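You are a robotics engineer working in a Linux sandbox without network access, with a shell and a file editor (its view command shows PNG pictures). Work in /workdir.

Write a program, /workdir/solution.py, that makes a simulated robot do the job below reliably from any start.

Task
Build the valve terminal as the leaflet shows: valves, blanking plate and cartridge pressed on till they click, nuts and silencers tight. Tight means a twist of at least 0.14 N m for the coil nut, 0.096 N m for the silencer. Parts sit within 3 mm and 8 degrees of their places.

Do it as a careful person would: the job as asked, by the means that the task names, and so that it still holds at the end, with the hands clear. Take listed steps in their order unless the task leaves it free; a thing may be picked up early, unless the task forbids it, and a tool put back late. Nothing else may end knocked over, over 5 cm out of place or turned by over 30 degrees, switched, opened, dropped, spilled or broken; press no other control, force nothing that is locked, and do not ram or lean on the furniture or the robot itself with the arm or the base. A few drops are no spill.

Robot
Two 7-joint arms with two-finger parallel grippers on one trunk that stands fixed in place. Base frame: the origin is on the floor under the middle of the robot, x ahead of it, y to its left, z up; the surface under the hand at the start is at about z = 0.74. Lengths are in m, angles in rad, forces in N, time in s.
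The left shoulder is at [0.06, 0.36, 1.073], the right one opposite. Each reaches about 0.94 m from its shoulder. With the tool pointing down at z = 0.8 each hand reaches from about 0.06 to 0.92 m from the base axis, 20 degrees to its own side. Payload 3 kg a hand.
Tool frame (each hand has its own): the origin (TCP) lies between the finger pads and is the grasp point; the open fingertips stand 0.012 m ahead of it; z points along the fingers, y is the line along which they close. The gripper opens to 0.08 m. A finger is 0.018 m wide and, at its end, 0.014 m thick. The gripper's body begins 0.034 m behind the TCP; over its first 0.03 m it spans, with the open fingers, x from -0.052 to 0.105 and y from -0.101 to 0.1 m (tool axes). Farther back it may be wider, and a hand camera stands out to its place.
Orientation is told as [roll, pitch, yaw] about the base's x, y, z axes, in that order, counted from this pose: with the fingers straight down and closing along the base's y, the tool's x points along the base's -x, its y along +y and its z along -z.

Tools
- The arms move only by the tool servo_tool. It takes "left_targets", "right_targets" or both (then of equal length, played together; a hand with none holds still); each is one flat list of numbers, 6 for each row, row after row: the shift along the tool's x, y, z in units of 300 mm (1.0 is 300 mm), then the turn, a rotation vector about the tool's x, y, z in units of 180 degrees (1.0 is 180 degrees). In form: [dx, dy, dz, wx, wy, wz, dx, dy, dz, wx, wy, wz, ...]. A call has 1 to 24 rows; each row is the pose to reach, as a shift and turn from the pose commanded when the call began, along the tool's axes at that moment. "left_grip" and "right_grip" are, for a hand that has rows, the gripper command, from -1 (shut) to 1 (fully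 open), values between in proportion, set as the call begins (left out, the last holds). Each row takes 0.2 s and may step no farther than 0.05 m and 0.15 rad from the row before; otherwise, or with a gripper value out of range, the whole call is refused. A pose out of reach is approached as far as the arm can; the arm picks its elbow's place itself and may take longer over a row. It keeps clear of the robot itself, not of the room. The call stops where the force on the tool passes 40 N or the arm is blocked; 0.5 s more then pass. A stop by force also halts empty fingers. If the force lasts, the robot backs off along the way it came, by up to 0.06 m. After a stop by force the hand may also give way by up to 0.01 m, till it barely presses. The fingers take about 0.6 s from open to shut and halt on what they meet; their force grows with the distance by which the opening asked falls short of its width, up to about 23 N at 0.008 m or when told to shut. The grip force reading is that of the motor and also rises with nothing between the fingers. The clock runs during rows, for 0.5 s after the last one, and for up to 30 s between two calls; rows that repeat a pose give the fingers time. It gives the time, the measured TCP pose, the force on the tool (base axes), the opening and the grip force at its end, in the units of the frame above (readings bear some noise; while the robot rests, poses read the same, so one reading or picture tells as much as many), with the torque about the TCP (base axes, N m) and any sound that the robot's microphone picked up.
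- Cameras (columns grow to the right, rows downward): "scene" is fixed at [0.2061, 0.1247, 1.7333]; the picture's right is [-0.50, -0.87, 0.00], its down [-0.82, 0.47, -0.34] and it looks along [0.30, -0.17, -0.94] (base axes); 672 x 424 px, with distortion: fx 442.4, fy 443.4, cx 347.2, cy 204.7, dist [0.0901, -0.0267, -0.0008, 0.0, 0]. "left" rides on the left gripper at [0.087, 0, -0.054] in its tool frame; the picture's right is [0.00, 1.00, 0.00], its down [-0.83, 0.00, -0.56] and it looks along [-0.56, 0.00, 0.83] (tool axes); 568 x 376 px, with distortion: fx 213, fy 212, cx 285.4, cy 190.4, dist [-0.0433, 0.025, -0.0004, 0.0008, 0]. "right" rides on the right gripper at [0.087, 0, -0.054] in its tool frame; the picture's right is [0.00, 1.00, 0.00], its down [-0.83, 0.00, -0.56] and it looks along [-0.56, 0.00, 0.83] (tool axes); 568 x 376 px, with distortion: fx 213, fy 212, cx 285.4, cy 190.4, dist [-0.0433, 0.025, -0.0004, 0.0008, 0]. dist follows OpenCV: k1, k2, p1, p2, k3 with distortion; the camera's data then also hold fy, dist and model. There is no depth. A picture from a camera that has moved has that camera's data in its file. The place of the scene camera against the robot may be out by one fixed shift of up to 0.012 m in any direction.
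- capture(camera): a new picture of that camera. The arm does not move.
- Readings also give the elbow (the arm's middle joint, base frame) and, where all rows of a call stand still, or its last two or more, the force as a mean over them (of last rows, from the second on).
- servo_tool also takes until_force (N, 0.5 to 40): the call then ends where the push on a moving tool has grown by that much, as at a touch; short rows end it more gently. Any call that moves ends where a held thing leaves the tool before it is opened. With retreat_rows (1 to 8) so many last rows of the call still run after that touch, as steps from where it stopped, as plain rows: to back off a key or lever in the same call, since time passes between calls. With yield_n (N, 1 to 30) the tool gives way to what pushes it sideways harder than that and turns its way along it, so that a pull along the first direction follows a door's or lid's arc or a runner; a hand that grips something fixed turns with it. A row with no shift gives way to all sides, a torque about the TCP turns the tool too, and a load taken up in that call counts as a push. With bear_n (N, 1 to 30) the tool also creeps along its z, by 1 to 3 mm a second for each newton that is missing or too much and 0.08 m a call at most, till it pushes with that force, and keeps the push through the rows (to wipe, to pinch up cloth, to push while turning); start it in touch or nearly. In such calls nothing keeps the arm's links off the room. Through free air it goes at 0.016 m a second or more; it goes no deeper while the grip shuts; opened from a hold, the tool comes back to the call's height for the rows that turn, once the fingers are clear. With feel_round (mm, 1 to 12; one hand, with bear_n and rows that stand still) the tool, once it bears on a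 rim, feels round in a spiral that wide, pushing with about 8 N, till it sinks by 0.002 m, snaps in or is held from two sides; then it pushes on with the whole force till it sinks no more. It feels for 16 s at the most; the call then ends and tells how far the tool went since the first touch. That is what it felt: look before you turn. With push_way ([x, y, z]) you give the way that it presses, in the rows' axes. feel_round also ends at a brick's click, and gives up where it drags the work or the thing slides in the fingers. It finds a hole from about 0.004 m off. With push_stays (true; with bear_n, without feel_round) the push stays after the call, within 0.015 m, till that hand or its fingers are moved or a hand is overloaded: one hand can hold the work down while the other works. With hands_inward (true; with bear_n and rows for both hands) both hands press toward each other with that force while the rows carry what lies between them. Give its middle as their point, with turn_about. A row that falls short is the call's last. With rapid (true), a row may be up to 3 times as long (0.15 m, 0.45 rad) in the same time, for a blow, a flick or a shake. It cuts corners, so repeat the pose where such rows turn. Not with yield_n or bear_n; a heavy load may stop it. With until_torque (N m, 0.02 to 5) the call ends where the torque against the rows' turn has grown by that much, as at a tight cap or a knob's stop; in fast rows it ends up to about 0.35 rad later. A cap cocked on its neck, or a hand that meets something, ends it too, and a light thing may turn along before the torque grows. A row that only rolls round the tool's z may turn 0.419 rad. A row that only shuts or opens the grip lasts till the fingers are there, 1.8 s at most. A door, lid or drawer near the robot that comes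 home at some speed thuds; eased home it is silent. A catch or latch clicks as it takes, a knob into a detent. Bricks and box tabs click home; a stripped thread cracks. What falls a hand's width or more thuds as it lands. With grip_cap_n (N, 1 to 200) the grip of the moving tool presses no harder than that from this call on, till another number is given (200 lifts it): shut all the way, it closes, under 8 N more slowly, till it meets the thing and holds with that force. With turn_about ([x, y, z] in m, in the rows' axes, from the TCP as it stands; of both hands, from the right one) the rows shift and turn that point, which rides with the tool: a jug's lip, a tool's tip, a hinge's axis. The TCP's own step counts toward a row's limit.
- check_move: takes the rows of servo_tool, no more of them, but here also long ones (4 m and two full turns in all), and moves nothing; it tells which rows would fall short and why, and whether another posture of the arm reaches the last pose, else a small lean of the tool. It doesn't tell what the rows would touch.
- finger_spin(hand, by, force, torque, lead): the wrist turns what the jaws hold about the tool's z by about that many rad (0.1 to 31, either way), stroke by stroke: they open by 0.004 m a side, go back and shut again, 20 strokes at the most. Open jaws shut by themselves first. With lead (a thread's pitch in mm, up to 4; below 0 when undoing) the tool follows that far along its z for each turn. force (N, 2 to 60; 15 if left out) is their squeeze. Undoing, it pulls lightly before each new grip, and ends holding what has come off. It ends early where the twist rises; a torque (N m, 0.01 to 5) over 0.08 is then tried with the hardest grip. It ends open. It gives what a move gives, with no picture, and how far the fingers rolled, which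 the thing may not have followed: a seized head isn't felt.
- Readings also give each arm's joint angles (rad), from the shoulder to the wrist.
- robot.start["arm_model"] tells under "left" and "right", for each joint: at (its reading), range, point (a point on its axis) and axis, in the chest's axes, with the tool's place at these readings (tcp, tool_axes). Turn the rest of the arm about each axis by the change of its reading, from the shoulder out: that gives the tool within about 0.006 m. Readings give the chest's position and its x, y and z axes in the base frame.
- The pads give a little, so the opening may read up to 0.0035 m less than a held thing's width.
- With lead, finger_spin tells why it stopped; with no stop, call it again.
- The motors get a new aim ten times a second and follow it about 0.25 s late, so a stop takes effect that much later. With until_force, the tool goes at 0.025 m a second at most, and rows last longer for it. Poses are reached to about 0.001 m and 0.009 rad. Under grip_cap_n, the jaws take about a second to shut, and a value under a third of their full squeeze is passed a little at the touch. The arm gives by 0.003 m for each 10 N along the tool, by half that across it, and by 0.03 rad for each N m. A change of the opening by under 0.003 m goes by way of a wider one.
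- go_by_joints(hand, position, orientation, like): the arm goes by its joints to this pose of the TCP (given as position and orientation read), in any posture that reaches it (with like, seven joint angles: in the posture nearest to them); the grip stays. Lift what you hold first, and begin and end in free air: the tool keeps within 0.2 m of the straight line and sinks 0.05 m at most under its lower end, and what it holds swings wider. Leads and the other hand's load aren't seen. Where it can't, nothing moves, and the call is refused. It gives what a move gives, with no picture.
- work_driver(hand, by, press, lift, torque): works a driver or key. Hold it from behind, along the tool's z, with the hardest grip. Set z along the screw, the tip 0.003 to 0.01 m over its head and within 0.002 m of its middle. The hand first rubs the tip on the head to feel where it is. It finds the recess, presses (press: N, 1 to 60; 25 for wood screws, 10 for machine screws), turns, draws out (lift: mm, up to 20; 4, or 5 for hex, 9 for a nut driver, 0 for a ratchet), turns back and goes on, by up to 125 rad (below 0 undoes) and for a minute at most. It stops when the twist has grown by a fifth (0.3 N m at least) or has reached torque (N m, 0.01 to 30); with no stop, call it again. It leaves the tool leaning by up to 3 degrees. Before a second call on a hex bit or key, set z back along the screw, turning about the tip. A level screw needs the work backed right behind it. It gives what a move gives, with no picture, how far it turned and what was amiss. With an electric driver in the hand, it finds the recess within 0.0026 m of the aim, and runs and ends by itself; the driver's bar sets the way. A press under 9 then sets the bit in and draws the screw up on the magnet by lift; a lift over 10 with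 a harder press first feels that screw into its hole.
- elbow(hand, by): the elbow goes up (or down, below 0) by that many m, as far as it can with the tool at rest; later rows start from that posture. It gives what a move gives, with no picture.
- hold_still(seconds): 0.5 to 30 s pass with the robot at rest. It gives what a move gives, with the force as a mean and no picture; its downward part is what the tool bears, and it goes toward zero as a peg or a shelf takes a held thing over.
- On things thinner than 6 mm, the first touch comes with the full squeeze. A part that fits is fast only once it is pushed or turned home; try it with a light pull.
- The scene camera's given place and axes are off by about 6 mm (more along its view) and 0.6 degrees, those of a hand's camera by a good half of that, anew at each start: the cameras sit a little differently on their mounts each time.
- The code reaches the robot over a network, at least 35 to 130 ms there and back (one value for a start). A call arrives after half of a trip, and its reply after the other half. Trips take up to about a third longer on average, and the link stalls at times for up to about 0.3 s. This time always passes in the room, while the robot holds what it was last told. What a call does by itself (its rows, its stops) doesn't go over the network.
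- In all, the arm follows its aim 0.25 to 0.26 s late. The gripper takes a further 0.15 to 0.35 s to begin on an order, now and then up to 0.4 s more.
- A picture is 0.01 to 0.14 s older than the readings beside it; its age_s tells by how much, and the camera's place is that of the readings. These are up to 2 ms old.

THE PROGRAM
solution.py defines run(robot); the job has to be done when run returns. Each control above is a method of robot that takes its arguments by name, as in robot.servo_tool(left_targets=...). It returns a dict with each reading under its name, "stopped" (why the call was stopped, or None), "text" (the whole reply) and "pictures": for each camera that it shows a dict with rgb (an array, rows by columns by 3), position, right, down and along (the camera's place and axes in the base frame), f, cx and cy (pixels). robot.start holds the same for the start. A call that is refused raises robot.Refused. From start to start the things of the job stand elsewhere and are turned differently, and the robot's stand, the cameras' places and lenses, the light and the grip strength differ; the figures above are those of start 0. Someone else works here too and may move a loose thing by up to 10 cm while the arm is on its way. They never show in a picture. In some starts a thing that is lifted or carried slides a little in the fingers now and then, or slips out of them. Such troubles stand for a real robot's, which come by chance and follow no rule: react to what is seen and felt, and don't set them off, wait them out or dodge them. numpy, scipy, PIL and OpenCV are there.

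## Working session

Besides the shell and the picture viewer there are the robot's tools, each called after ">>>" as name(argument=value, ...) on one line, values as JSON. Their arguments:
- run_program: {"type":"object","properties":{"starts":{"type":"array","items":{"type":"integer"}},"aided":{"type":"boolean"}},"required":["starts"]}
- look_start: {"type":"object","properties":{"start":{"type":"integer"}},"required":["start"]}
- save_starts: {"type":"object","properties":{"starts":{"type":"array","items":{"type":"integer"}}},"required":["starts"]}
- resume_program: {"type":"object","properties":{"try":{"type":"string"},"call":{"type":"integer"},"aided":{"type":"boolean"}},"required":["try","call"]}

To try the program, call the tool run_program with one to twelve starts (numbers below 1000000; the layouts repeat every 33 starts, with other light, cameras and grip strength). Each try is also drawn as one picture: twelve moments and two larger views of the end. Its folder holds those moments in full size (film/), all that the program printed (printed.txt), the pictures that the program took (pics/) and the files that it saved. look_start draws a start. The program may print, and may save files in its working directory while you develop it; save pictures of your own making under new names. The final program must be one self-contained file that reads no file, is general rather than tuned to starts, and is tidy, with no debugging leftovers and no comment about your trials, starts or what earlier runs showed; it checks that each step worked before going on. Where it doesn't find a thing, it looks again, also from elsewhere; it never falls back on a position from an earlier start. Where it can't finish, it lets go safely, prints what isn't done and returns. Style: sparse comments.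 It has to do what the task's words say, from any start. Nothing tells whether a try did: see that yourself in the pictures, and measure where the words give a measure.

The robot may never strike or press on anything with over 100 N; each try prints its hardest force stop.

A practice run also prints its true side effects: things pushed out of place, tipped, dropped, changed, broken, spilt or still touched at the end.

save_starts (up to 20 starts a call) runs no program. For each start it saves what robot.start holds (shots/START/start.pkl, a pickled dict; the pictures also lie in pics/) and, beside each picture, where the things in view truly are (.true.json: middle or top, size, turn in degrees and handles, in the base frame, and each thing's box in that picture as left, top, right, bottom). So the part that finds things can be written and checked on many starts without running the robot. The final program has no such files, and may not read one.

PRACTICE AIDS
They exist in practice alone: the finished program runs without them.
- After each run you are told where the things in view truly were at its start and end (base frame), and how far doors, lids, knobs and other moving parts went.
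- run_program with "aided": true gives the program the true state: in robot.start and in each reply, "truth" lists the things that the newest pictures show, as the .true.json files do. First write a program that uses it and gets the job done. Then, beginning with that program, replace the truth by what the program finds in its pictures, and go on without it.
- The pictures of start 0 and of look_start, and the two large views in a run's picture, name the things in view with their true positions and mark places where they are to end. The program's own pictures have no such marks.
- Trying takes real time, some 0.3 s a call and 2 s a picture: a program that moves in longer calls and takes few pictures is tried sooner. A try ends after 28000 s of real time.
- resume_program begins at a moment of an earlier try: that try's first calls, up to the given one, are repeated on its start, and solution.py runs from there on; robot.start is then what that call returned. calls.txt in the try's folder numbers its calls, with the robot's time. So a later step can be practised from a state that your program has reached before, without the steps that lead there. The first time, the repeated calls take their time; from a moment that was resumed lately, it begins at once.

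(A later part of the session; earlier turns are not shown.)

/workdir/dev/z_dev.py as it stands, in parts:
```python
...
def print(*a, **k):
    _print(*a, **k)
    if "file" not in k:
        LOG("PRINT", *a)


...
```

>>> run_program(starts=[3020,3022,3025,3024,3011,3009,3026,3004,3006,3017,3033,3016], aided=false)

```text
start 3020: the program ran to its end; ended at 997 s after 596 calls; force stops 0; side effects: none; picture: runs/037_start3020/film.png
truly, at the start (base frame, m): solenoid coil middle [0.37, -0.165, 0.756], turned -169.0 degrees; solenoid coil middle [0.401, -0.078, 0.764], turned -2.0 degrees; solenoid coil middle [0.458, -0.326, 0.764], turned -142.0 degrees; red valve middle [0.708, 0.01, 0.781], turned 21.0 degrees; yellow valve middle [0.429, 0.098, 0.781], turned -90.0 degrees; green valve middle [0.398, 0.157, 0.781], turned -141.0 degrees; coil nut middle [0.377, 0.055, 0.746], turned -138.0 degrees; coil nut middle [0.449, -0.176, 0.754], turned -60.0 degrees; coil nut middle [0.46, -0.264, 0.754], turned -111.0 degrees; blanking plate middle [0.641, 0.124, 0.756], turned -32.0 degrees; silencer middle [0.707, -0.067, 0.766], turned 133.0 degrees; silencer middle [0.676, -0.282, 0.766], turned -136.0 degrees; supply cartridge middle [0.548, -0.258, 0.763], turned 123.0 degrees; lab shirt middle [0.507, 0.391, 0.79]; folded lab shirt middle [0.555, -0.544, 0.769], turned -89.0 degrees; folded lab shirt middle [0.572, -0.539, 0.749], turned -91.0 degrees
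truly, at the end (base frame, m): solenoid coil middle [0.626, -0.065, 0.826], turned -92.0 degrees; solenoid coil middle [0.626, -0.115, 0.826], turned -94.0 degrees; solenoid coil middle [0.626, -0.016, 0.826], turned -92.0 degrees; red valve middle [0.613, -0.015, 0.819], turned -92.0 degrees; yellow valve middle [0.613, -0.065, 0.819], turned -92.0 degrees; green valve middle [0.613, -0.115, 0.819], turned -92.0 degrees; coil nut middle [0.619, -0.115, 0.848], turned 54.0 degrees; coil nut middle [0.619, -0.065, 0.848], turned 94.0 degrees; coil nut middle [0.619, -0.015, 0.848], turned 45.0 degrees; blanking plate middle [0.613, -0.165, 0.795], turned -90.0 degrees; silencer middle [0.558, -0.028, 0.798], turned 21.0 degrees; silencer middle [0.558, -0.152, 0.798], turned -97.0 degrees; supply cartridge middle [0.558, -0.09, 0.795], turned 143.0 degrees; lab shirt middle [0.727, 0.391, 0.79]; lab shirt middle [0.507, 0.391, 0.79]; folded lab shirt middle [0.555, -0.544, 0.769], turned -89.0 degrees
The valve terminal is built.

start 3022: the program ran to its end; ended at 1304 s after 798 calls; force stops 0; side effects: none; picture: runs/037_start3022/film.png
truly, at the start (base frame, m): solenoid coil middle [0.601, -0.352, 0.764], turned -112.0 degrees; solenoid coil middle [0.826, -0.381, 0.764], turned 102.0 degrees; solenoid coil middle [0.598, -0.294, 0.764], turned -162.0 degrees; red valve middle [0.513, 0.1, 0.775], turned 24.0 degrees; yellow valve middle [0.572, -0.061, 0.781], turned -170.0 degrees; green valve middle [0.861, -0.094, 0.781], turned 10.0 degrees; coil nut middle [0.534, -0.197, 0.751], turned 33.0 degrees; coil nut middle [0.853, -0.011, 0.754], turned -168.0 degrees; coil nut middle [0.841, -0.226, 0.754], turned -4.0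 degrees; blanking plate middle [0.741, 0.064, 0.756], turned -77.0 degrees; silencer middle [0.582, -0.207, 0.766], turned 130.0 degrees; silencer middle [0.523, -0.355, 0.759], turned -65.0 degrees; supply cartridge middle [0.675, -0.314, 0.763], turned -76.0 degrees; lab shirt middle [0.657, 0.341, 0.79]; wash basket middle [0.771, 0.335, 0.77], turned 90.0 degrees; lab shirt middle [0.877, 0.341, 0.79]
truly, at the end (base frame, m): solenoid coil middle [0.775, -0.116, 0.826], turned -92.0 degrees; solenoid coil middle [0.776, -0.166, 0.826], turned -91.0 degrees; solenoid coil middle [0.776, -0.066, 0.826], turned -93.0 degrees; red valve middle [0.763, -0.065, 0.819], turned -92.0 degrees; yellow valve middle [0.763, -0.115, 0.819], turned -92.0 degrees; green valve middle [0.763, -0.165, 0.819], turned -92.0 degrees; coil nut middle [0.769, -0.166, 0.848], turned 70.0 degrees; coil nut middle [0.769, -0.116, 0.848], turned -104.0 degrees; coil nut middle [0.769, -0.066, 0.848], turned -165.0 degrees; blanking plate middle [0.763, -0.215, 0.795], turned -90.0 degrees; silencer middle [0.708, -0.202, 0.798], turned -160.0 degrees; silencer middle [0.708, -0.078, 0.798], turned -78.0 degrees; supply cartridge middle [0.708, -0.14, 0.795], turned -62.0 degrees; lab shirt middle [0.657, 0.341, 0.79]; folded lab shirt middle [0.705, -0.594, 0.769], turned -89.0 degrees; wash basket middle [0.771, 0.335, 0.77], turned 90.0 degrees
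The valve terminal is built.

start 3025: the program ran to its end; ended at 1201 s after 751 calls; force stops 0; side effects: none; picture: runs/037_start3025/film.png
truly, at the start (base frame, m): solenoid coil middle [0.578, -0.307, 0.764], turned 174.0 degrees; solenoid coil middle [0.466, -0.307, 0.764], turned -90.0 degrees; solenoid coil middle [0.534, -0.112, 0.764], turned 131.0 degrees; red valve middle [0.467, 0.203, 0.778], turned -37.0 degrees; yellow valve middle [0.454, 0.094, 0.781], turned 35.0 degrees; green valve middle [0.651, 0.183, 0.781], turned -65.0 degrees; coil nut middle [0.421, 0.036, 0.746], turned 114.0 degrees; coil nut middle [0.418, -0.07, 0.746], turned -36.0 degrees; coil nut middle [0.713, 0.12, 0.754], turned 70.0 degrees; blanking plate middle [0.646, 0.118, 0.756], turned 108.0 degrees; silencer middle [0.556, 0.2, 0.759], turned -9.0 degrees; silencer middle [0.696, -0.302, 0.766], turned 79.0 degrees; supply cartridge middle [0.728, -0.201, 0.763], turned -150.0 degrees; lab shirt middle [0.557, 0.391, 0.79]; valve manifold middle [0.641, -0.09, 0.77], turned -90.0 degrees; valve kit board middle [0.606, -0.09, 0.748], turned -90.0 degrees
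truly, at the end (base frame, m): solenoid coil middle [0.676, -0.015, 0.826], turned -95.0 degrees; solenoid coil middle [0.676, -0.066, 0.826], turned -93.0 degrees; solenoid coil middle [0.676, -0.116, 0.826], turned -94.0 degrees; red valve middle [0.663, -0.015, 0.819], turned -92.0 degrees; yellow valve middle [0.663, -0.065, 0.819], turned -92.0 degrees; green valve middle [0.663, -0.115, 0.819], turned -92.0 degrees; coil nut middle [0.669, -0.065, 0.848], turned -52.0 degrees; coil nut middle [0.669, -0.015, 0.848], turned -7.0 degrees; coil nut middle [0.669, -0.115, 0.848], turned 63.0 degrees; blanking plate middle [0.663, -0.165, 0.795], turned -90.0 degrees; silencer middle [0.608, -0.152, 0.798], turned 15.0 degrees; silencer middle [0.608, -0.028, 0.798], turned 144.0 degrees; supply cartridge middle [0.608, -0.09, 0.795], turned -144.0 degrees; lab shirt middle [0.557, 0.391, 0.79]; folded lab shirt middle [0.605, -0.544, 0.769], turned -89.0 degrees; lab shirt middle [0.777, 0.391, 0.79]
The valve terminal is built.

start 3024: the program ran to its end; ended at 1380 s after 851 calls; force stops 0; side effects: none; picture: runs/037_start3024/film.png
truly, at the start (base frame, m): solenoid coil middle [0.557, 0.144, 0.764], turned 170.0 degrees; solenoid coil middle [0.534, -0.163, 0.763], turned -141.0 degrees; solenoid coil middle [0.681, -0.198, 0.764], turned 77.0 degrees; red valve middle [0.647, 0.111, 0.781], turned 159.0 degrees; yellow valve middle [0.625, -0.065, 0.781], turned 118.0 degrees; green valve middle [0.833, -0.019, 0.781], turned -16.0 degrees; coil nut middle [0.514, -0.026, 0.746], turned -68.0 degrees; coil nut middle [0.862, -0.086, 0.754], turned -167.0 degrees; coil nut middle [0.651, 0.044, 0.754], turned 140.0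 degrees; blanking plate middle [0.839, 0.275, 0.756], turned 161.0 degrees; silencer middle [0.679, 0.184, 0.766], turned -16.0 degrees; silencer middle [0.552, -0.097, 0.766], turned 146.0 degrees; supply cartridge middle [0.858, -0.201, 0.763], turned -38.0 degrees; lab shirt middle [0.657, 0.491, 0.79]
truly, at the end (base frame, m): solenoid coil middle [0.776, 0.084, 0.826], turned -93.0 degrees; solenoid coil middle [0.776, -0.016, 0.826], turned -94.0 degrees; solenoid coil middle [0.776, 0.035, 0.826], turned -92.0 degrees; red valve middle [0.763, 0.085, 0.819], turned -92.0 degrees; yellow valve middle [0.763, 0.035, 0.819], turned -92.0 degrees; green valve middle [0.763, -0.015, 0.819], turned -92.0 degrees; coil nut middle [0.769, 0.085, 0.848], turned 180.0 degrees; coil nut middle [0.769, -0.015, 0.848], turned 140.0 degrees; coil nut middle [0.769, 0.035, 0.848], turned -153.0 degrees; blanking plate middle [0.763, -0.065, 0.795], turned -90.0 degrees; silencer middle [0.708, -0.052, 0.798], turned 178.0 degrees; silencer middle [0.708, 0.072, 0.798], turned 2.0 degrees; supply cartridge middle [0.708, 0.01, 0.795], turned -17.0 degrees; lab shirt middle [0.657, 0.491, 0.79]; folded lab shirt middle [0.705, -0.444, 0.769], turned -89.0 degrees; folded lab shirt middle [0.722, -0.439, 0.749], turned -91.0 degrees
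Mishap: the blanking plate slipped out of the fingers.
Mishap: the coil nut slipped out of the fingers.
Mishap: the coil nut slipped out of the fingers.
Mishap: the silencer slipped out of the fingers.
The valve terminal is built.

start 3011: the program ran to its end; ended at 1767 s after 992 calls; force stops 0; side effects: none; picture: runs/037_start3011/film.png
truly, at the start (base frame, m): solenoid coil middle [0.668, -0.155, 0.764], turned -90.0 degrees; solenoid coil middle [0.904, -0.22, 0.764], turned 159.0 degrees; solenoid coil middle [0.6, 0.044, 0.764], turned -46.0 degrees; red valve middle [0.681, 0.272, 0.781], turned -153.0 degrees; yellow valve middle [0.638, -0.091, 0.781], turned 27.0 degrees; green valve middle [0.796, 0.282, 0.781], turned 94.0 degrees; coil nut middle [0.752, -0.173, 0.754], turned 148.0 degrees; coil nut middle [0.706, -0.021, 0.754], turned 157.0 degrees; coil nut middle [0.598, -0.174, 0.754], turned -30.0 degrees; blanking plate middle [0.605, 0.147, 0.756], turned -95.0 degrees; silencer middle [0.569, 0.302, 0.759], turned -119.0 degrees; silencer middle [0.596, -0.219, 0.766], turned -126.0 degrees; supply cartridge middle [0.714, -0.209, 0.763], turned -14.0 degrees; folded lab shirt middle [0.755, -0.444, 0.769], turned -89.0 degrees; folded lab shirt middle [0.772, -0.439, 0.749], turned -91.0 degrees; lab shirt middle [0.707, 0.491, 0.79]
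truly, at the end (base frame, m): solenoid coil middle [0.826, 0.035, 0.826], turned -91.0 degrees; solenoid coil middle [0.826, -0.015, 0.826], turned -92.0 degrees; solenoid coil middle [0.825, 0.084, 0.826], turned -93.0 degrees; red valve middle [0.813, 0.085, 0.819], turned -92.0 degrees; yellow valve middle [0.813, 0.035, 0.819], turned -91.0 degrees; green valve middle [0.813, -0.015, 0.819], turned -92.0 degrees; coil nut middle [0.819, -0.015, 0.848], turned -75.0 degrees; coil nut middle [0.819, 0.085, 0.848], turned -145.0 degrees; coil nut middle [0.819, 0.035, 0.848], turned -8.0 degrees; blanking plate middle [0.813, -0.065, 0.795], turned -89.0 degrees; silencer middle [0.758, 0.072, 0.798], turned -137.0 degrees; silencer middle [0.758, -0.052, 0.798], turned -90.0 degrees; supply cartridge middle [0.758, 0.01, 0.795], turned 12.0 degrees; lab shirt middle [0.707, 0.491, 0.79]; folded lab shirt middle [0.755, -0.444, 0.769], turned -89.0 degrees; folded lab shirt middle [0.772, -0.439, 0.749], turned -91.0 degrees
The valve terminal is built.

start 3009: the program ran to its end; ended at 1265 s after 771 calls; force stops 0; side effects: none; picture: runs/037_start3009/film.png
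truly, at the start (base frame, m): solenoid coil middle [0.687, -0.19, 0.764], turned 24.0 degrees; solenoid coil middle [0.593, -0.204, 0.764], turned -155.0 degrees; solenoid coil middle [0.512, -0.136, 0.764], turned -80.0 degrees; red valve middle [0.692, 0.237, 0.781], turned 140.0 degrees; yellow valve middle [0.504, 0.286, 0.781], turned 60.0 degrees; green valve middle [0.494, -0.013, 0.781], turned 74.0 degrees; coil nut middle [0.577, 0.124, 0.754], turned -143.0 degrees; coil nut middle [0.738, -0.199, 0.754], turned 16.0 degrees; coil nut middle [0.809, 0.111, 0.754], turned 142.0 degrees; blanking plate middle [0.482, 0.154, 0.754], turned 128.0 degrees; silencer middle [0.627, 0.309, 0.749], turned -180.0 degrees; silencer middle [0.566, -0.081, 0.766], turned -77.0 degrees; supply cartridge middle [0.785, -0.207, 0.763], turned -51.0 degrees; valve kit board middle [0.656, 0.01, 0.748], turned -90.0 degrees; valve manifold middle [0.691, 0.01, 0.77], turned -90.0 degrees; lab shirt middle [0.608, 0.492, 0.79]
truly, at the end (base frame, m): solenoid coil middle [0.725, 0.034, 0.826], turned -94.0 degrees; solenoid coil middle [0.725, -0.015, 0.826], turned -93.0 degrees; solenoid coil middle [0.725, 0.084, 0.826], turned -93.0 degrees; red valve middle [0.713, 0.085, 0.819], turned -92.0 degrees; yellow valve middle [0.713, 0.035, 0.819], turned -92.0 degrees; green valve middle [0.712, -0.015, 0.819], turned -92.0 degrees; coil nut middle [0.719, 0.085, 0.848], turned -64.0 degrees; coil nut middle [0.719, 0.035, 0.848], turned -78.0 degrees; coil nut middle [0.718, -0.015, 0.848], turned -32.0 degrees; blanking plate middle [0.712, -0.065, 0.795], turned -91.0 degrees; silencer middle [0.657, -0.052, 0.798], turned 159.0 degrees; silencer middle [0.658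, 0.072, 0.798], turned -73.0 degrees; supply cartridge middle [0.658, 0.01, 0.795], turned -28.0 degrees; lab shirt middle [0.608, 0.492, 0.79]; folded lab shirt middle [0.655, -0.444, 0.769], turned -89.0 degrees; folded lab shirt middle [0.672, -0.439, 0.749], turned -91.0 degrees
The valve terminal is built.

start 3026: the program ran to its end; ended at 1354 s after 883 calls; force stops 0; side effects: none; picture: runs/037_start3026/film.png
truly, at the start (base frame, m): solenoid coil middle [0.423, 0.05, 0.759], turned 177.0 degrees; solenoid coil middle [0.707, -0.264, 0.764], turned -115.0 degrees; solenoid coil middle [0.451, -0.173, 0.764], turned -142.0 degrees; red valve middle [0.649, 0.161, 0.781], turned 134.0 degrees; yellow valve middle [0.496, 0.1, 0.781], turned 150.0 degrees; green valve middle [0.428, 0.132, 0.778], turned 74.0 degrees; coil nut middle [0.736, 0.206, 0.754], turned 124.0 degrees; coil nut middle [0.748, -0.019, 0.754], turned 99.0 degrees; coil nut middle [0.615, -0.247, 0.754], turned 42.0 degrees; blanking plate middle [0.753, -0.069, 0.756], turned -45.0 degrees; silencer middle [0.619, 0.221, 0.766], turned 75.0 degrees; silencer middle [0.444, -0.026, 0.766], turned 41.0 degrees; supply cartridge middle [0.447, -0.225, 0.763], turned 3.0 degrees; lab shirt middle [0.557, 0.441, 0.79]; wash basket middle [0.671, 0.435, 0.77], turned 90.0 degrees; lab shirt middle [0.777, 0.442, 0.79]
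truly, at the end (base frame, m): solenoid coil middle [0.676, -0.065, 0.826], turned -93.0 degrees; solenoid coil middle [0.675, -0.015, 0.826], turned -93.0 degrees; solenoid coil middle [0.676, 0.034, 0.826], turned -94.0 degrees; red valve middle [0.663, 0.035, 0.819], turned -92.0 degrees; yellow valve middle [0.663, -0.015, 0.819], turned -92.0 degrees; green valve middle [0.663, -0.065, 0.819], turned -92.0 degrees; coil nut middle [0.669, -0.065, 0.848], turned 151.0 degrees; coil nut middle [0.669, -0.015, 0.848], turned 153.0 degrees; coil nut middle [0.669, 0.035, 0.848], turned -47.0 degrees; blanking plate middle [0.663, -0.115, 0.795], turned -90.0 degrees; silencer middle [0.608, -0.102, 0.798], turned -19.0 degrees; silencer middle [0.608, 0.022, 0.798], turned 36.0 degrees; supply cartridge middle [0.608, -0.04, 0.795], turned 9.0 degrees; lab shirt middle [0.557, 0.441, 0.79]; folded lab shirt middle [0.605, -0.494, 0.769], turned -89.0 degrees; lab shirt middle [0.777, 0.442, 0.79]
Mishap: the fingers got no proper hold of the coil nut.
Mishap: the yellow valve slipped out of the fingers.
Mishap: the coil slipped out of the fingers.
The valve terminal is built.

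start 3004: the program ran to its end; ended at 1180 s after 668 calls; force stops 1, the hardest at 40 N; side effects: none; picture: runs/037_start3004/film.png
truly, at the start (base frame, m): solenoid coil middle [0.608, -0.061, 0.764], turned -158.0 degrees; solenoid coil middle [0.669, -0.186, 0.764], turned 172.0 degrees; solenoid coil middle [0.53, -0.15, 0.761], turned 129.0 degrees; red valve middle [0.588, 0.277, 0.781], turned 0.0 degrees; yellow valve middle [0.661, 0.232, 0.781], turned -16.0 degrees; green valve middle [0.535, 0.301, 0.777], turned -171.0 degrees; coil nut middle [0.551, -0.014, 0.754], turned -115.0 degrees; coil nut middle [0.748, -0.216, 0.754], turned 54.0 degrees; coil nut middle [0.661, 0.307, 0.746], turned 36.0 degrees; blanking plate middle [0.641, 0.123, 0.756], turned -30.0 degrees; silencer middle [0.566, 0.16, 0.766], turned 170.0 degrees; silencer middle [0.694, -0.24, 0.766], turned -160.0 degrees; supply cartridge middle [0.593, -0.144, 0.763], turned -110.0 degrees; lab shirt middle [0.657, 0.491, 0.79]; valve manifold middle [0.741, 0.01, 0.77], turned -90.0 degrees; wash basket middle [0.771, 0.485, 0.77], turned 90.0 degrees
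truly, at the end (base frame, m): solenoid coil middle [0.775, 0.085, 0.826], turned -91.0 degrees; solenoid coil middle [0.775, 0.034, 0.826], turned -92.0 degrees; solenoid coil middle [0.776, -0.015, 0.826], turned -92.0 degrees; red valve middle [0.763, 0.085, 0.819], turned -92.0 degrees; yellow valve middle [0.763, 0.035, 0.819], turned -92.0 degrees; green valve middle [0.763, -0.015, 0.819], turned -92.0 degrees; coil nut middle [0.769, 0.085, 0.848], turned -56.0 degrees; coil nut middle [0.769, 0.035, 0.848], turned 122.0 degrees; coil nut middle [0.769, -0.015, 0.848], turned -27.0 degrees; blanking plate middle [0.763, -0.065, 0.795], turned -90.0 degrees; silencer middle [0.708, 0.072, 0.798], turned 147.0 degrees; silencer middle [0.708, -0.052, 0.798], turned -68.0 degrees; supply cartridge middle [0.708, 0.01, 0.795], turned -107.0 degrees; lab shirt middle [0.657, 0.491, 0.79]; folded lab shirt middle [0.705, -0.444, 0.769], turned -89.0 degrees; folded lab shirt middle [0.722, -0.439, 0.749], turned -91.0 degrees
The valve terminal is built.

start 3006: the program ran to its end; ended at 1132 s after 671 calls; force stops 0; side effects: none; picture: runs/037_start3006/film.png
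truly, at the start (base frame, m): solenoid coil middle [0.738, -0.268, 0.764], turned 159.0 degrees; solenoid coil middle [0.644, -0.231, 0.764], turned -21.0 degrees; solenoid coil middle [0.459, -0.099, 0.753], turned 84.0 degrees; red valve middle [0.499, 0.11, 0.781], turned -46.0 degrees; yellow valve middle [0.786, -0.016, 0.781], turned 11.0 degrees; green valve middle [0.772, 0.214, 0.781], turned -108.0 degrees; coil nut middle [0.687, 0.234, 0.754], turned -57.0 degrees; coil nut middle [0.661, 0.174, 0.754], turned 87.0 degrees; coil nut middle [0.586, -0.087, 0.754], turned -36.0 degrees; blanking plate middle [0.524, 0.186, 0.756], turned -145.0 degrees; silencer middle [0.575, 0.127, 0.766], turned -6.0 degrees; silencer middle [0.793, -0.153, 0.766], turned 51.0 degrees; supply cartridge middle [0.514, -0.168, 0.763], turned -144.0 degrees; lab shirt middle [0.607, 0.441, 0.79]; valve manifold middle [0.691, -0.04, 0.77], turned -90.0 degrees; folded lab shirt middle [0.655, -0.494, 0.769], turned -89.0 degrees
truly, at the end (base frame, m): solenoid coil middle [0.725, -0.015, 0.826], turned -92.0 degrees; solenoid coil middle [0.725, 0.035, 0.826], turned -92.0 degrees; solenoid coil middle [0.725, -0.065, 0.826], turned -92.0 degrees; red valve middle [0.713, 0.035, 0.819], turned -92.0 degrees; yellow valve middle [0.713, -0.015, 0.819], turned -92.0 degrees; green valve middle [0.713, -0.065, 0.819], turned -92.0 degrees; coil nut middle [0.719, -0.065, 0.848], turned -103.0 degrees; coil nut middle [0.719, -0.015, 0.848], turned -86.0 degrees; coil nut middle [0.719, 0.035, 0.848], turned 128.0 degrees; blanking plate middle [0.713, -0.115, 0.795], turned -90.0 degrees; silencer middle [0.658, 0.022, 0.798], turned 66.0 degrees; silencer middle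 [0.658, -0.102, 0.798], turned 64.0 degrees; supply cartridge middle [0.658, -0.04, 0.795], turned -141.0 degrees; lab shirt middle [0.607, 0.441, 0.79]; folded lab shirt middle [0.655, -0.494, 0.769], turned -89.0 degrees; folded lab shirt middle [0.672, -0.489, 0.749], turned -91.0 degrees
The valve terminal is built.

start 3017: the program ran to its end; ended at 1185 s after 736 calls; force stops 0; side effects: none; picture: runs/037_start3017/film.png
truly, at the start (base frame, m): solenoid coil middle [0.527, 0.052, 0.764], turned -91.0 degrees; solenoid coil middle [0.661, -0.172, 0.764], turned 37.0 degrees; solenoid coil middle [0.807, -0.067, 0.764], turned -166.0 degrees; red valve middle [0.472, 0.099, 0.773], turned -169.0 degrees; yellow valve middle [0.708, 0.363, 0.775], turned -86.0 degrees; green valve middle [0.547, 0.31, 0.781], turned 0.0 degrees; coil nut middle [0.501, 0.192, 0.754], turned 123.0 degrees; coil nut middle [0.779, -0.011, 0.754], turned 151.0 degrees; coil nut middle [0.642, 0.317, 0.754], turned -162.0 degrees; blanking plate middle [0.803, 0.303, 0.756], turned -65.0 degrees; silencer middle [0.57, -0.007, 0.766], turned -56.0 degrees; silencer middle [0.51, -0.058, 0.766], turned -119.0 degrees; supply cartridge middle [0.704, -0.094, 0.763], turned -117.0 degrees; lab shirt middle [0.607, 0.541, 0.79]; valve manifold middle [0.691, 0.06, 0.77], turned -90.0 degrees; valve kit board middle [0.656, 0.06, 0.748], turned -90.0 degrees
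truly, at the end (base frame, m): solenoid coil middle [0.726, 0.135, 0.826], turned -93.0 degrees; solenoid coil middle [0.726, 0.084, 0.826], turned -93.0 degrees; solenoid coil middle [0.726, 0.035, 0.826], turned -92.0 degrees; red valve middle [0.713, 0.135, 0.819], turned -92.0 degrees; yellow valve middle [0.713, 0.085, 0.819], turned -92.0 degrees; green valve middle [0.713, 0.035, 0.819], turned -92.0 degrees; coil nut middle [0.719, 0.135, 0.848], turned -170.0 degrees; coil nut middle [0.719, 0.035, 0.848], turned 143.0 degrees; coil nut middle [0.719, 0.085, 0.848], turned 177.0 degrees; blanking plate middle [0.713, -0.015, 0.795], turned -90.0 degrees; silencer middle [0.658, 0.122, 0.798], turned -42.0 degrees; silencer middle [0.658, -0.002, 0.798], turned 57.0 degrees; supply cartridge middle [0.658, 0.06, 0.795], turned -105.0 degrees; lab shirt middle [0.607, 0.541, 0.79]; folded lab shirt middle [0.655, -0.394, 0.769], turned -89.0 degrees; folded lab shirt middle [0.672, -0.389, 0.749], turned -91.0 degrees
Mishap: the coil slipped out of the fingers.
The valve terminal is built.

start 3033: the program ran to its end; ended at 1303 s after 804 calls; force stops 0; side effects: none; picture: runs/037_start3033/film.png
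truly, at the start (base frame, m): solenoid coil middle [0.843, -0.112, 0.764], turned -139.0 degrees; solenoid coil middle [0.685, -0.175, 0.764], turned -99.0 degrees; solenoid coil middle [0.749, -0.214, 0.764], turned -5.0 degrees; red valve middle [0.493, 0.031, 0.753], turned 9.0 degrees; yellow valve middle [0.764, 0.27, 0.781], turned 39.0 degrees; green valve middle [0.848, 0.259, 0.781], turned 76.0 degrees; coil nut middle [0.689, 0.278, 0.754], turned -22.0 degrees; coil nut middle [0.845, 0.209, 0.754], turned 161.0 degrees; coil nut middle [0.704, 0.162, 0.754], turned -91.0 degrees; blanking plate middle [0.607, 0.123, 0.756], turned 102.0 degrees; silencer middle [0.524, 0.285, 0.759], turned 140.0 degrees; silencer middle [0.634, -0.078, 0.766], turned -125.0 degrees; supply cartridge middle [0.813, -0.19, 0.763], turned -136.0 degrees; lab shirt middle [0.657, 0.491, 0.79]; valve manifold middle [0.741, 0.01, 0.77], turned -90.0 degrees; valve kit board middle [0.706, 0.01, 0.748], turned -90.0 degrees
truly, at the end (base frame, m): solenoid coil middle [0.776, 0.084, 0.826], turned -92.0 degrees; solenoid coil middle [0.776, 0.034, 0.826], turned -92.0 degrees; solenoid coil middle [0.776, -0.015, 0.826], turned -92.0 degrees; red valve middle [0.763, 0.085, 0.819], turned -92.0 degrees; yellow valve middle [0.763, 0.035, 0.819], turned -91.0 degrees; green valve middle [0.763, -0.015, 0.819], turned -92.0 degrees; coil nut middle [0.769, 0.035, 0.848], turned -55.0 degrees; coil nut middle [0.769, -0.015, 0.848], turned -163.0 degrees; coil nut middle [0.769, 0.085, 0.848], turned 65.0 degrees; blanking plate middle [0.763, -0.065, 0.795], turned -91.0 degrees; silencer middle [0.708, 0.072, 0.798], turned 111.0 degrees; silencer middle [0.708,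 -0.052, 0.798], turned -179.0 degrees; supply cartridge middle [0.708, 0.01, 0.795], turned -115.0 degrees; lab shirt middle [0.657, 0.491, 0.79]; folded lab shirt middle [0.705, -0.444, 0.769], turned -89.0 degrees; folded lab shirt middle [0.722, -0.439, 0.749], turned -91.0 degrees
The valve terminal is built.

start 3016: the program ran to its end; ended at 1610 s after 1007 calls; force stops 0; side effects: none; picture: runs/037_start3016/film.png
truly, at the start (base frame, m): solenoid coil middle [0.465, -0.132, 0.764], turned -7.0 degrees; solenoid coil middle [0.547, -0.166, 0.764], turned -19.0 degrees; solenoid coil middle [0.484, -0.205, 0.764], turned 155.0 degrees; red valve middle [0.428, 0.077, 0.778], turned 130.0 degrees; yellow valve middle [0.738, 0.111, 0.781], turned 150.0 degrees; green valve middle [0.428, 0.136, 0.778], turned 72.0 degrees; coil nut middle [0.593, 0.301, 0.75], turned -133.0 degrees; coil nut middle [0.53, -0.069, 0.754], turned -158.0 degrees; coil nut middle [0.417, -0.089, 0.746], turned -105.0 degrees; blanking plate middle [0.493, 0.27, 0.756], turned 6.0 degrees; silencer middle [0.537, 0.257, 0.766], turned 30.0 degrees; silencer middle [0.767, 0.013, 0.766], turned 91.0 degrees; supply cartridge middle [0.433, -0.211, 0.756], turned -122.0 degrees; lab shirt middle [0.557, 0.491, 0.79]; folded lab shirt middle [0.605, -0.444, 0.769], turned -89.0 degrees; valve manifold middle [0.641, 0.01, 0.77], turned -90.0 degrees
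truly, at the end (base frame, m): solenoid coil middle [0.675, -0.015, 0.826], turned -93.0 degrees; solenoid coil middle [0.676, 0.085, 0.826], turned -93.0 degrees; solenoid coil middle [0.676, 0.035, 0.826], turned -94.0 degrees; red valve middle [0.663, 0.085, 0.819], turned -92.0 degrees; yellow valve middle [0.663, 0.035, 0.819], turned -92.0 degrees; green valve middle [0.663, -0.015, 0.819], turned -92.0 degrees; coil nut middle [0.669, -0.015, 0.848], turned -53.0 degrees; coil nut middle [0.669, 0.035, 0.848], turned 43.0 degrees; coil nut middle [0.669, 0.085, 0.848], turned -77.0 degrees; blanking plate middle [0.663, -0.065, 0.795], turned -90.0 degrees; silencer middle [0.608, -0.052, 0.798], turned 59.0 degrees; silencer middle [0.608, 0.072, 0.798], turned 158.0 degrees; supply cartridge middle [0.608, 0.01, 0.795], turned -150.0 degrees; lab shirt middle [0.557, 0.491, 0.79]; folded lab shirt middle [0.605, -0.444, 0.769], turned -89.0 degrees; lab shirt middle [0.777, 0.492, 0.79]
Mishap: the green valve slipped out of the fingers.
Mishap: the coil slipped out of the fingers.
Mishap: the coil came down on something.
Mishap: the coil slipped out of the fingers.
The valve terminal is built.
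```

```bash
cd /workdir; cmp solution.py tmp/final_v3.py && echo same; cmp solution.py runs/037_start3004/solution.py && echo same-as-run; ls runs/037_start3004; sed -n '1,3p;300,303p' runs/037_start3004/calls.txt | cut -c1-330; grep -n "#" solution.py | cut -c1-170; grep -c "open(\|pickle\|truth\|LOG" solution.py; python3 -m pyflakes solution.py 2>&1 | head; python3 -c "
from PIL import Image
import glob
fs=sorted(glob.glob('runs/037_*/film.png'));im=Image.open(fs[0]);print(im.size,len(fs))"
```

```text
same
same-as-run
calls.txt
film
film.png
pics
printed.txt
solution.py
1 3.2 s servo_tool
2 5.7 s servo_tool
3 5.8 s capture
300 576.6 s servo_tool
301 577.7 s servo_tool
302 578.7 s servo_tool
303 579.7 s servo_tool
22:# ---------------------------------------------------------------- geometry
171:# ---------------------------------------------------------------- the kit, in mm from the manifold's middle
220:# Colours against the board's: log brightness facing up and facing sideways, red-green, green-blue; then their spreads.
344:# ---------------------------------------------------------------- arms
523:# ---------------------------------------------------------------- pictures
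637:# ---------------------------------------------------------------- finding the board
721:# ---------------------------------------------------------------- finding the parts
911:# ---------------------------------------------------------------- planning
945:# The point between the pads, how far it lies ahead of the TCP, the width there, the yaws of the hand, and a cost.
946:# Holds that cost 2 or more only serve to move a part; those over 4 take some daring.
957:# The same for parts that lie; instead of yaws, the angles by which the jaws are turned toward the part's ends.
983:                # A finger's corner on the wider knurl would shoot the part out of the grip.
1171:# ---------------------------------------------------------------- looking and moving
1176:    # Targets on a hand's own half of the board, and the yaws to see them from.
1370:# ---------------------------------------------------------------- handling
1474:            # A slim part might topple: its foot stays put while the fingers draw its top back.
1620:                # In a weak grip the pads slip; run briskly over the knurl, they still drive the part on.
1623:                # Plain rows, because the hand's recoil from a torque stop would loosen the thread again.
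1648:# ---------------------------------------------------------------- the job
0
python3.13: No module named pyflakes
(1280, 1000) 12
```

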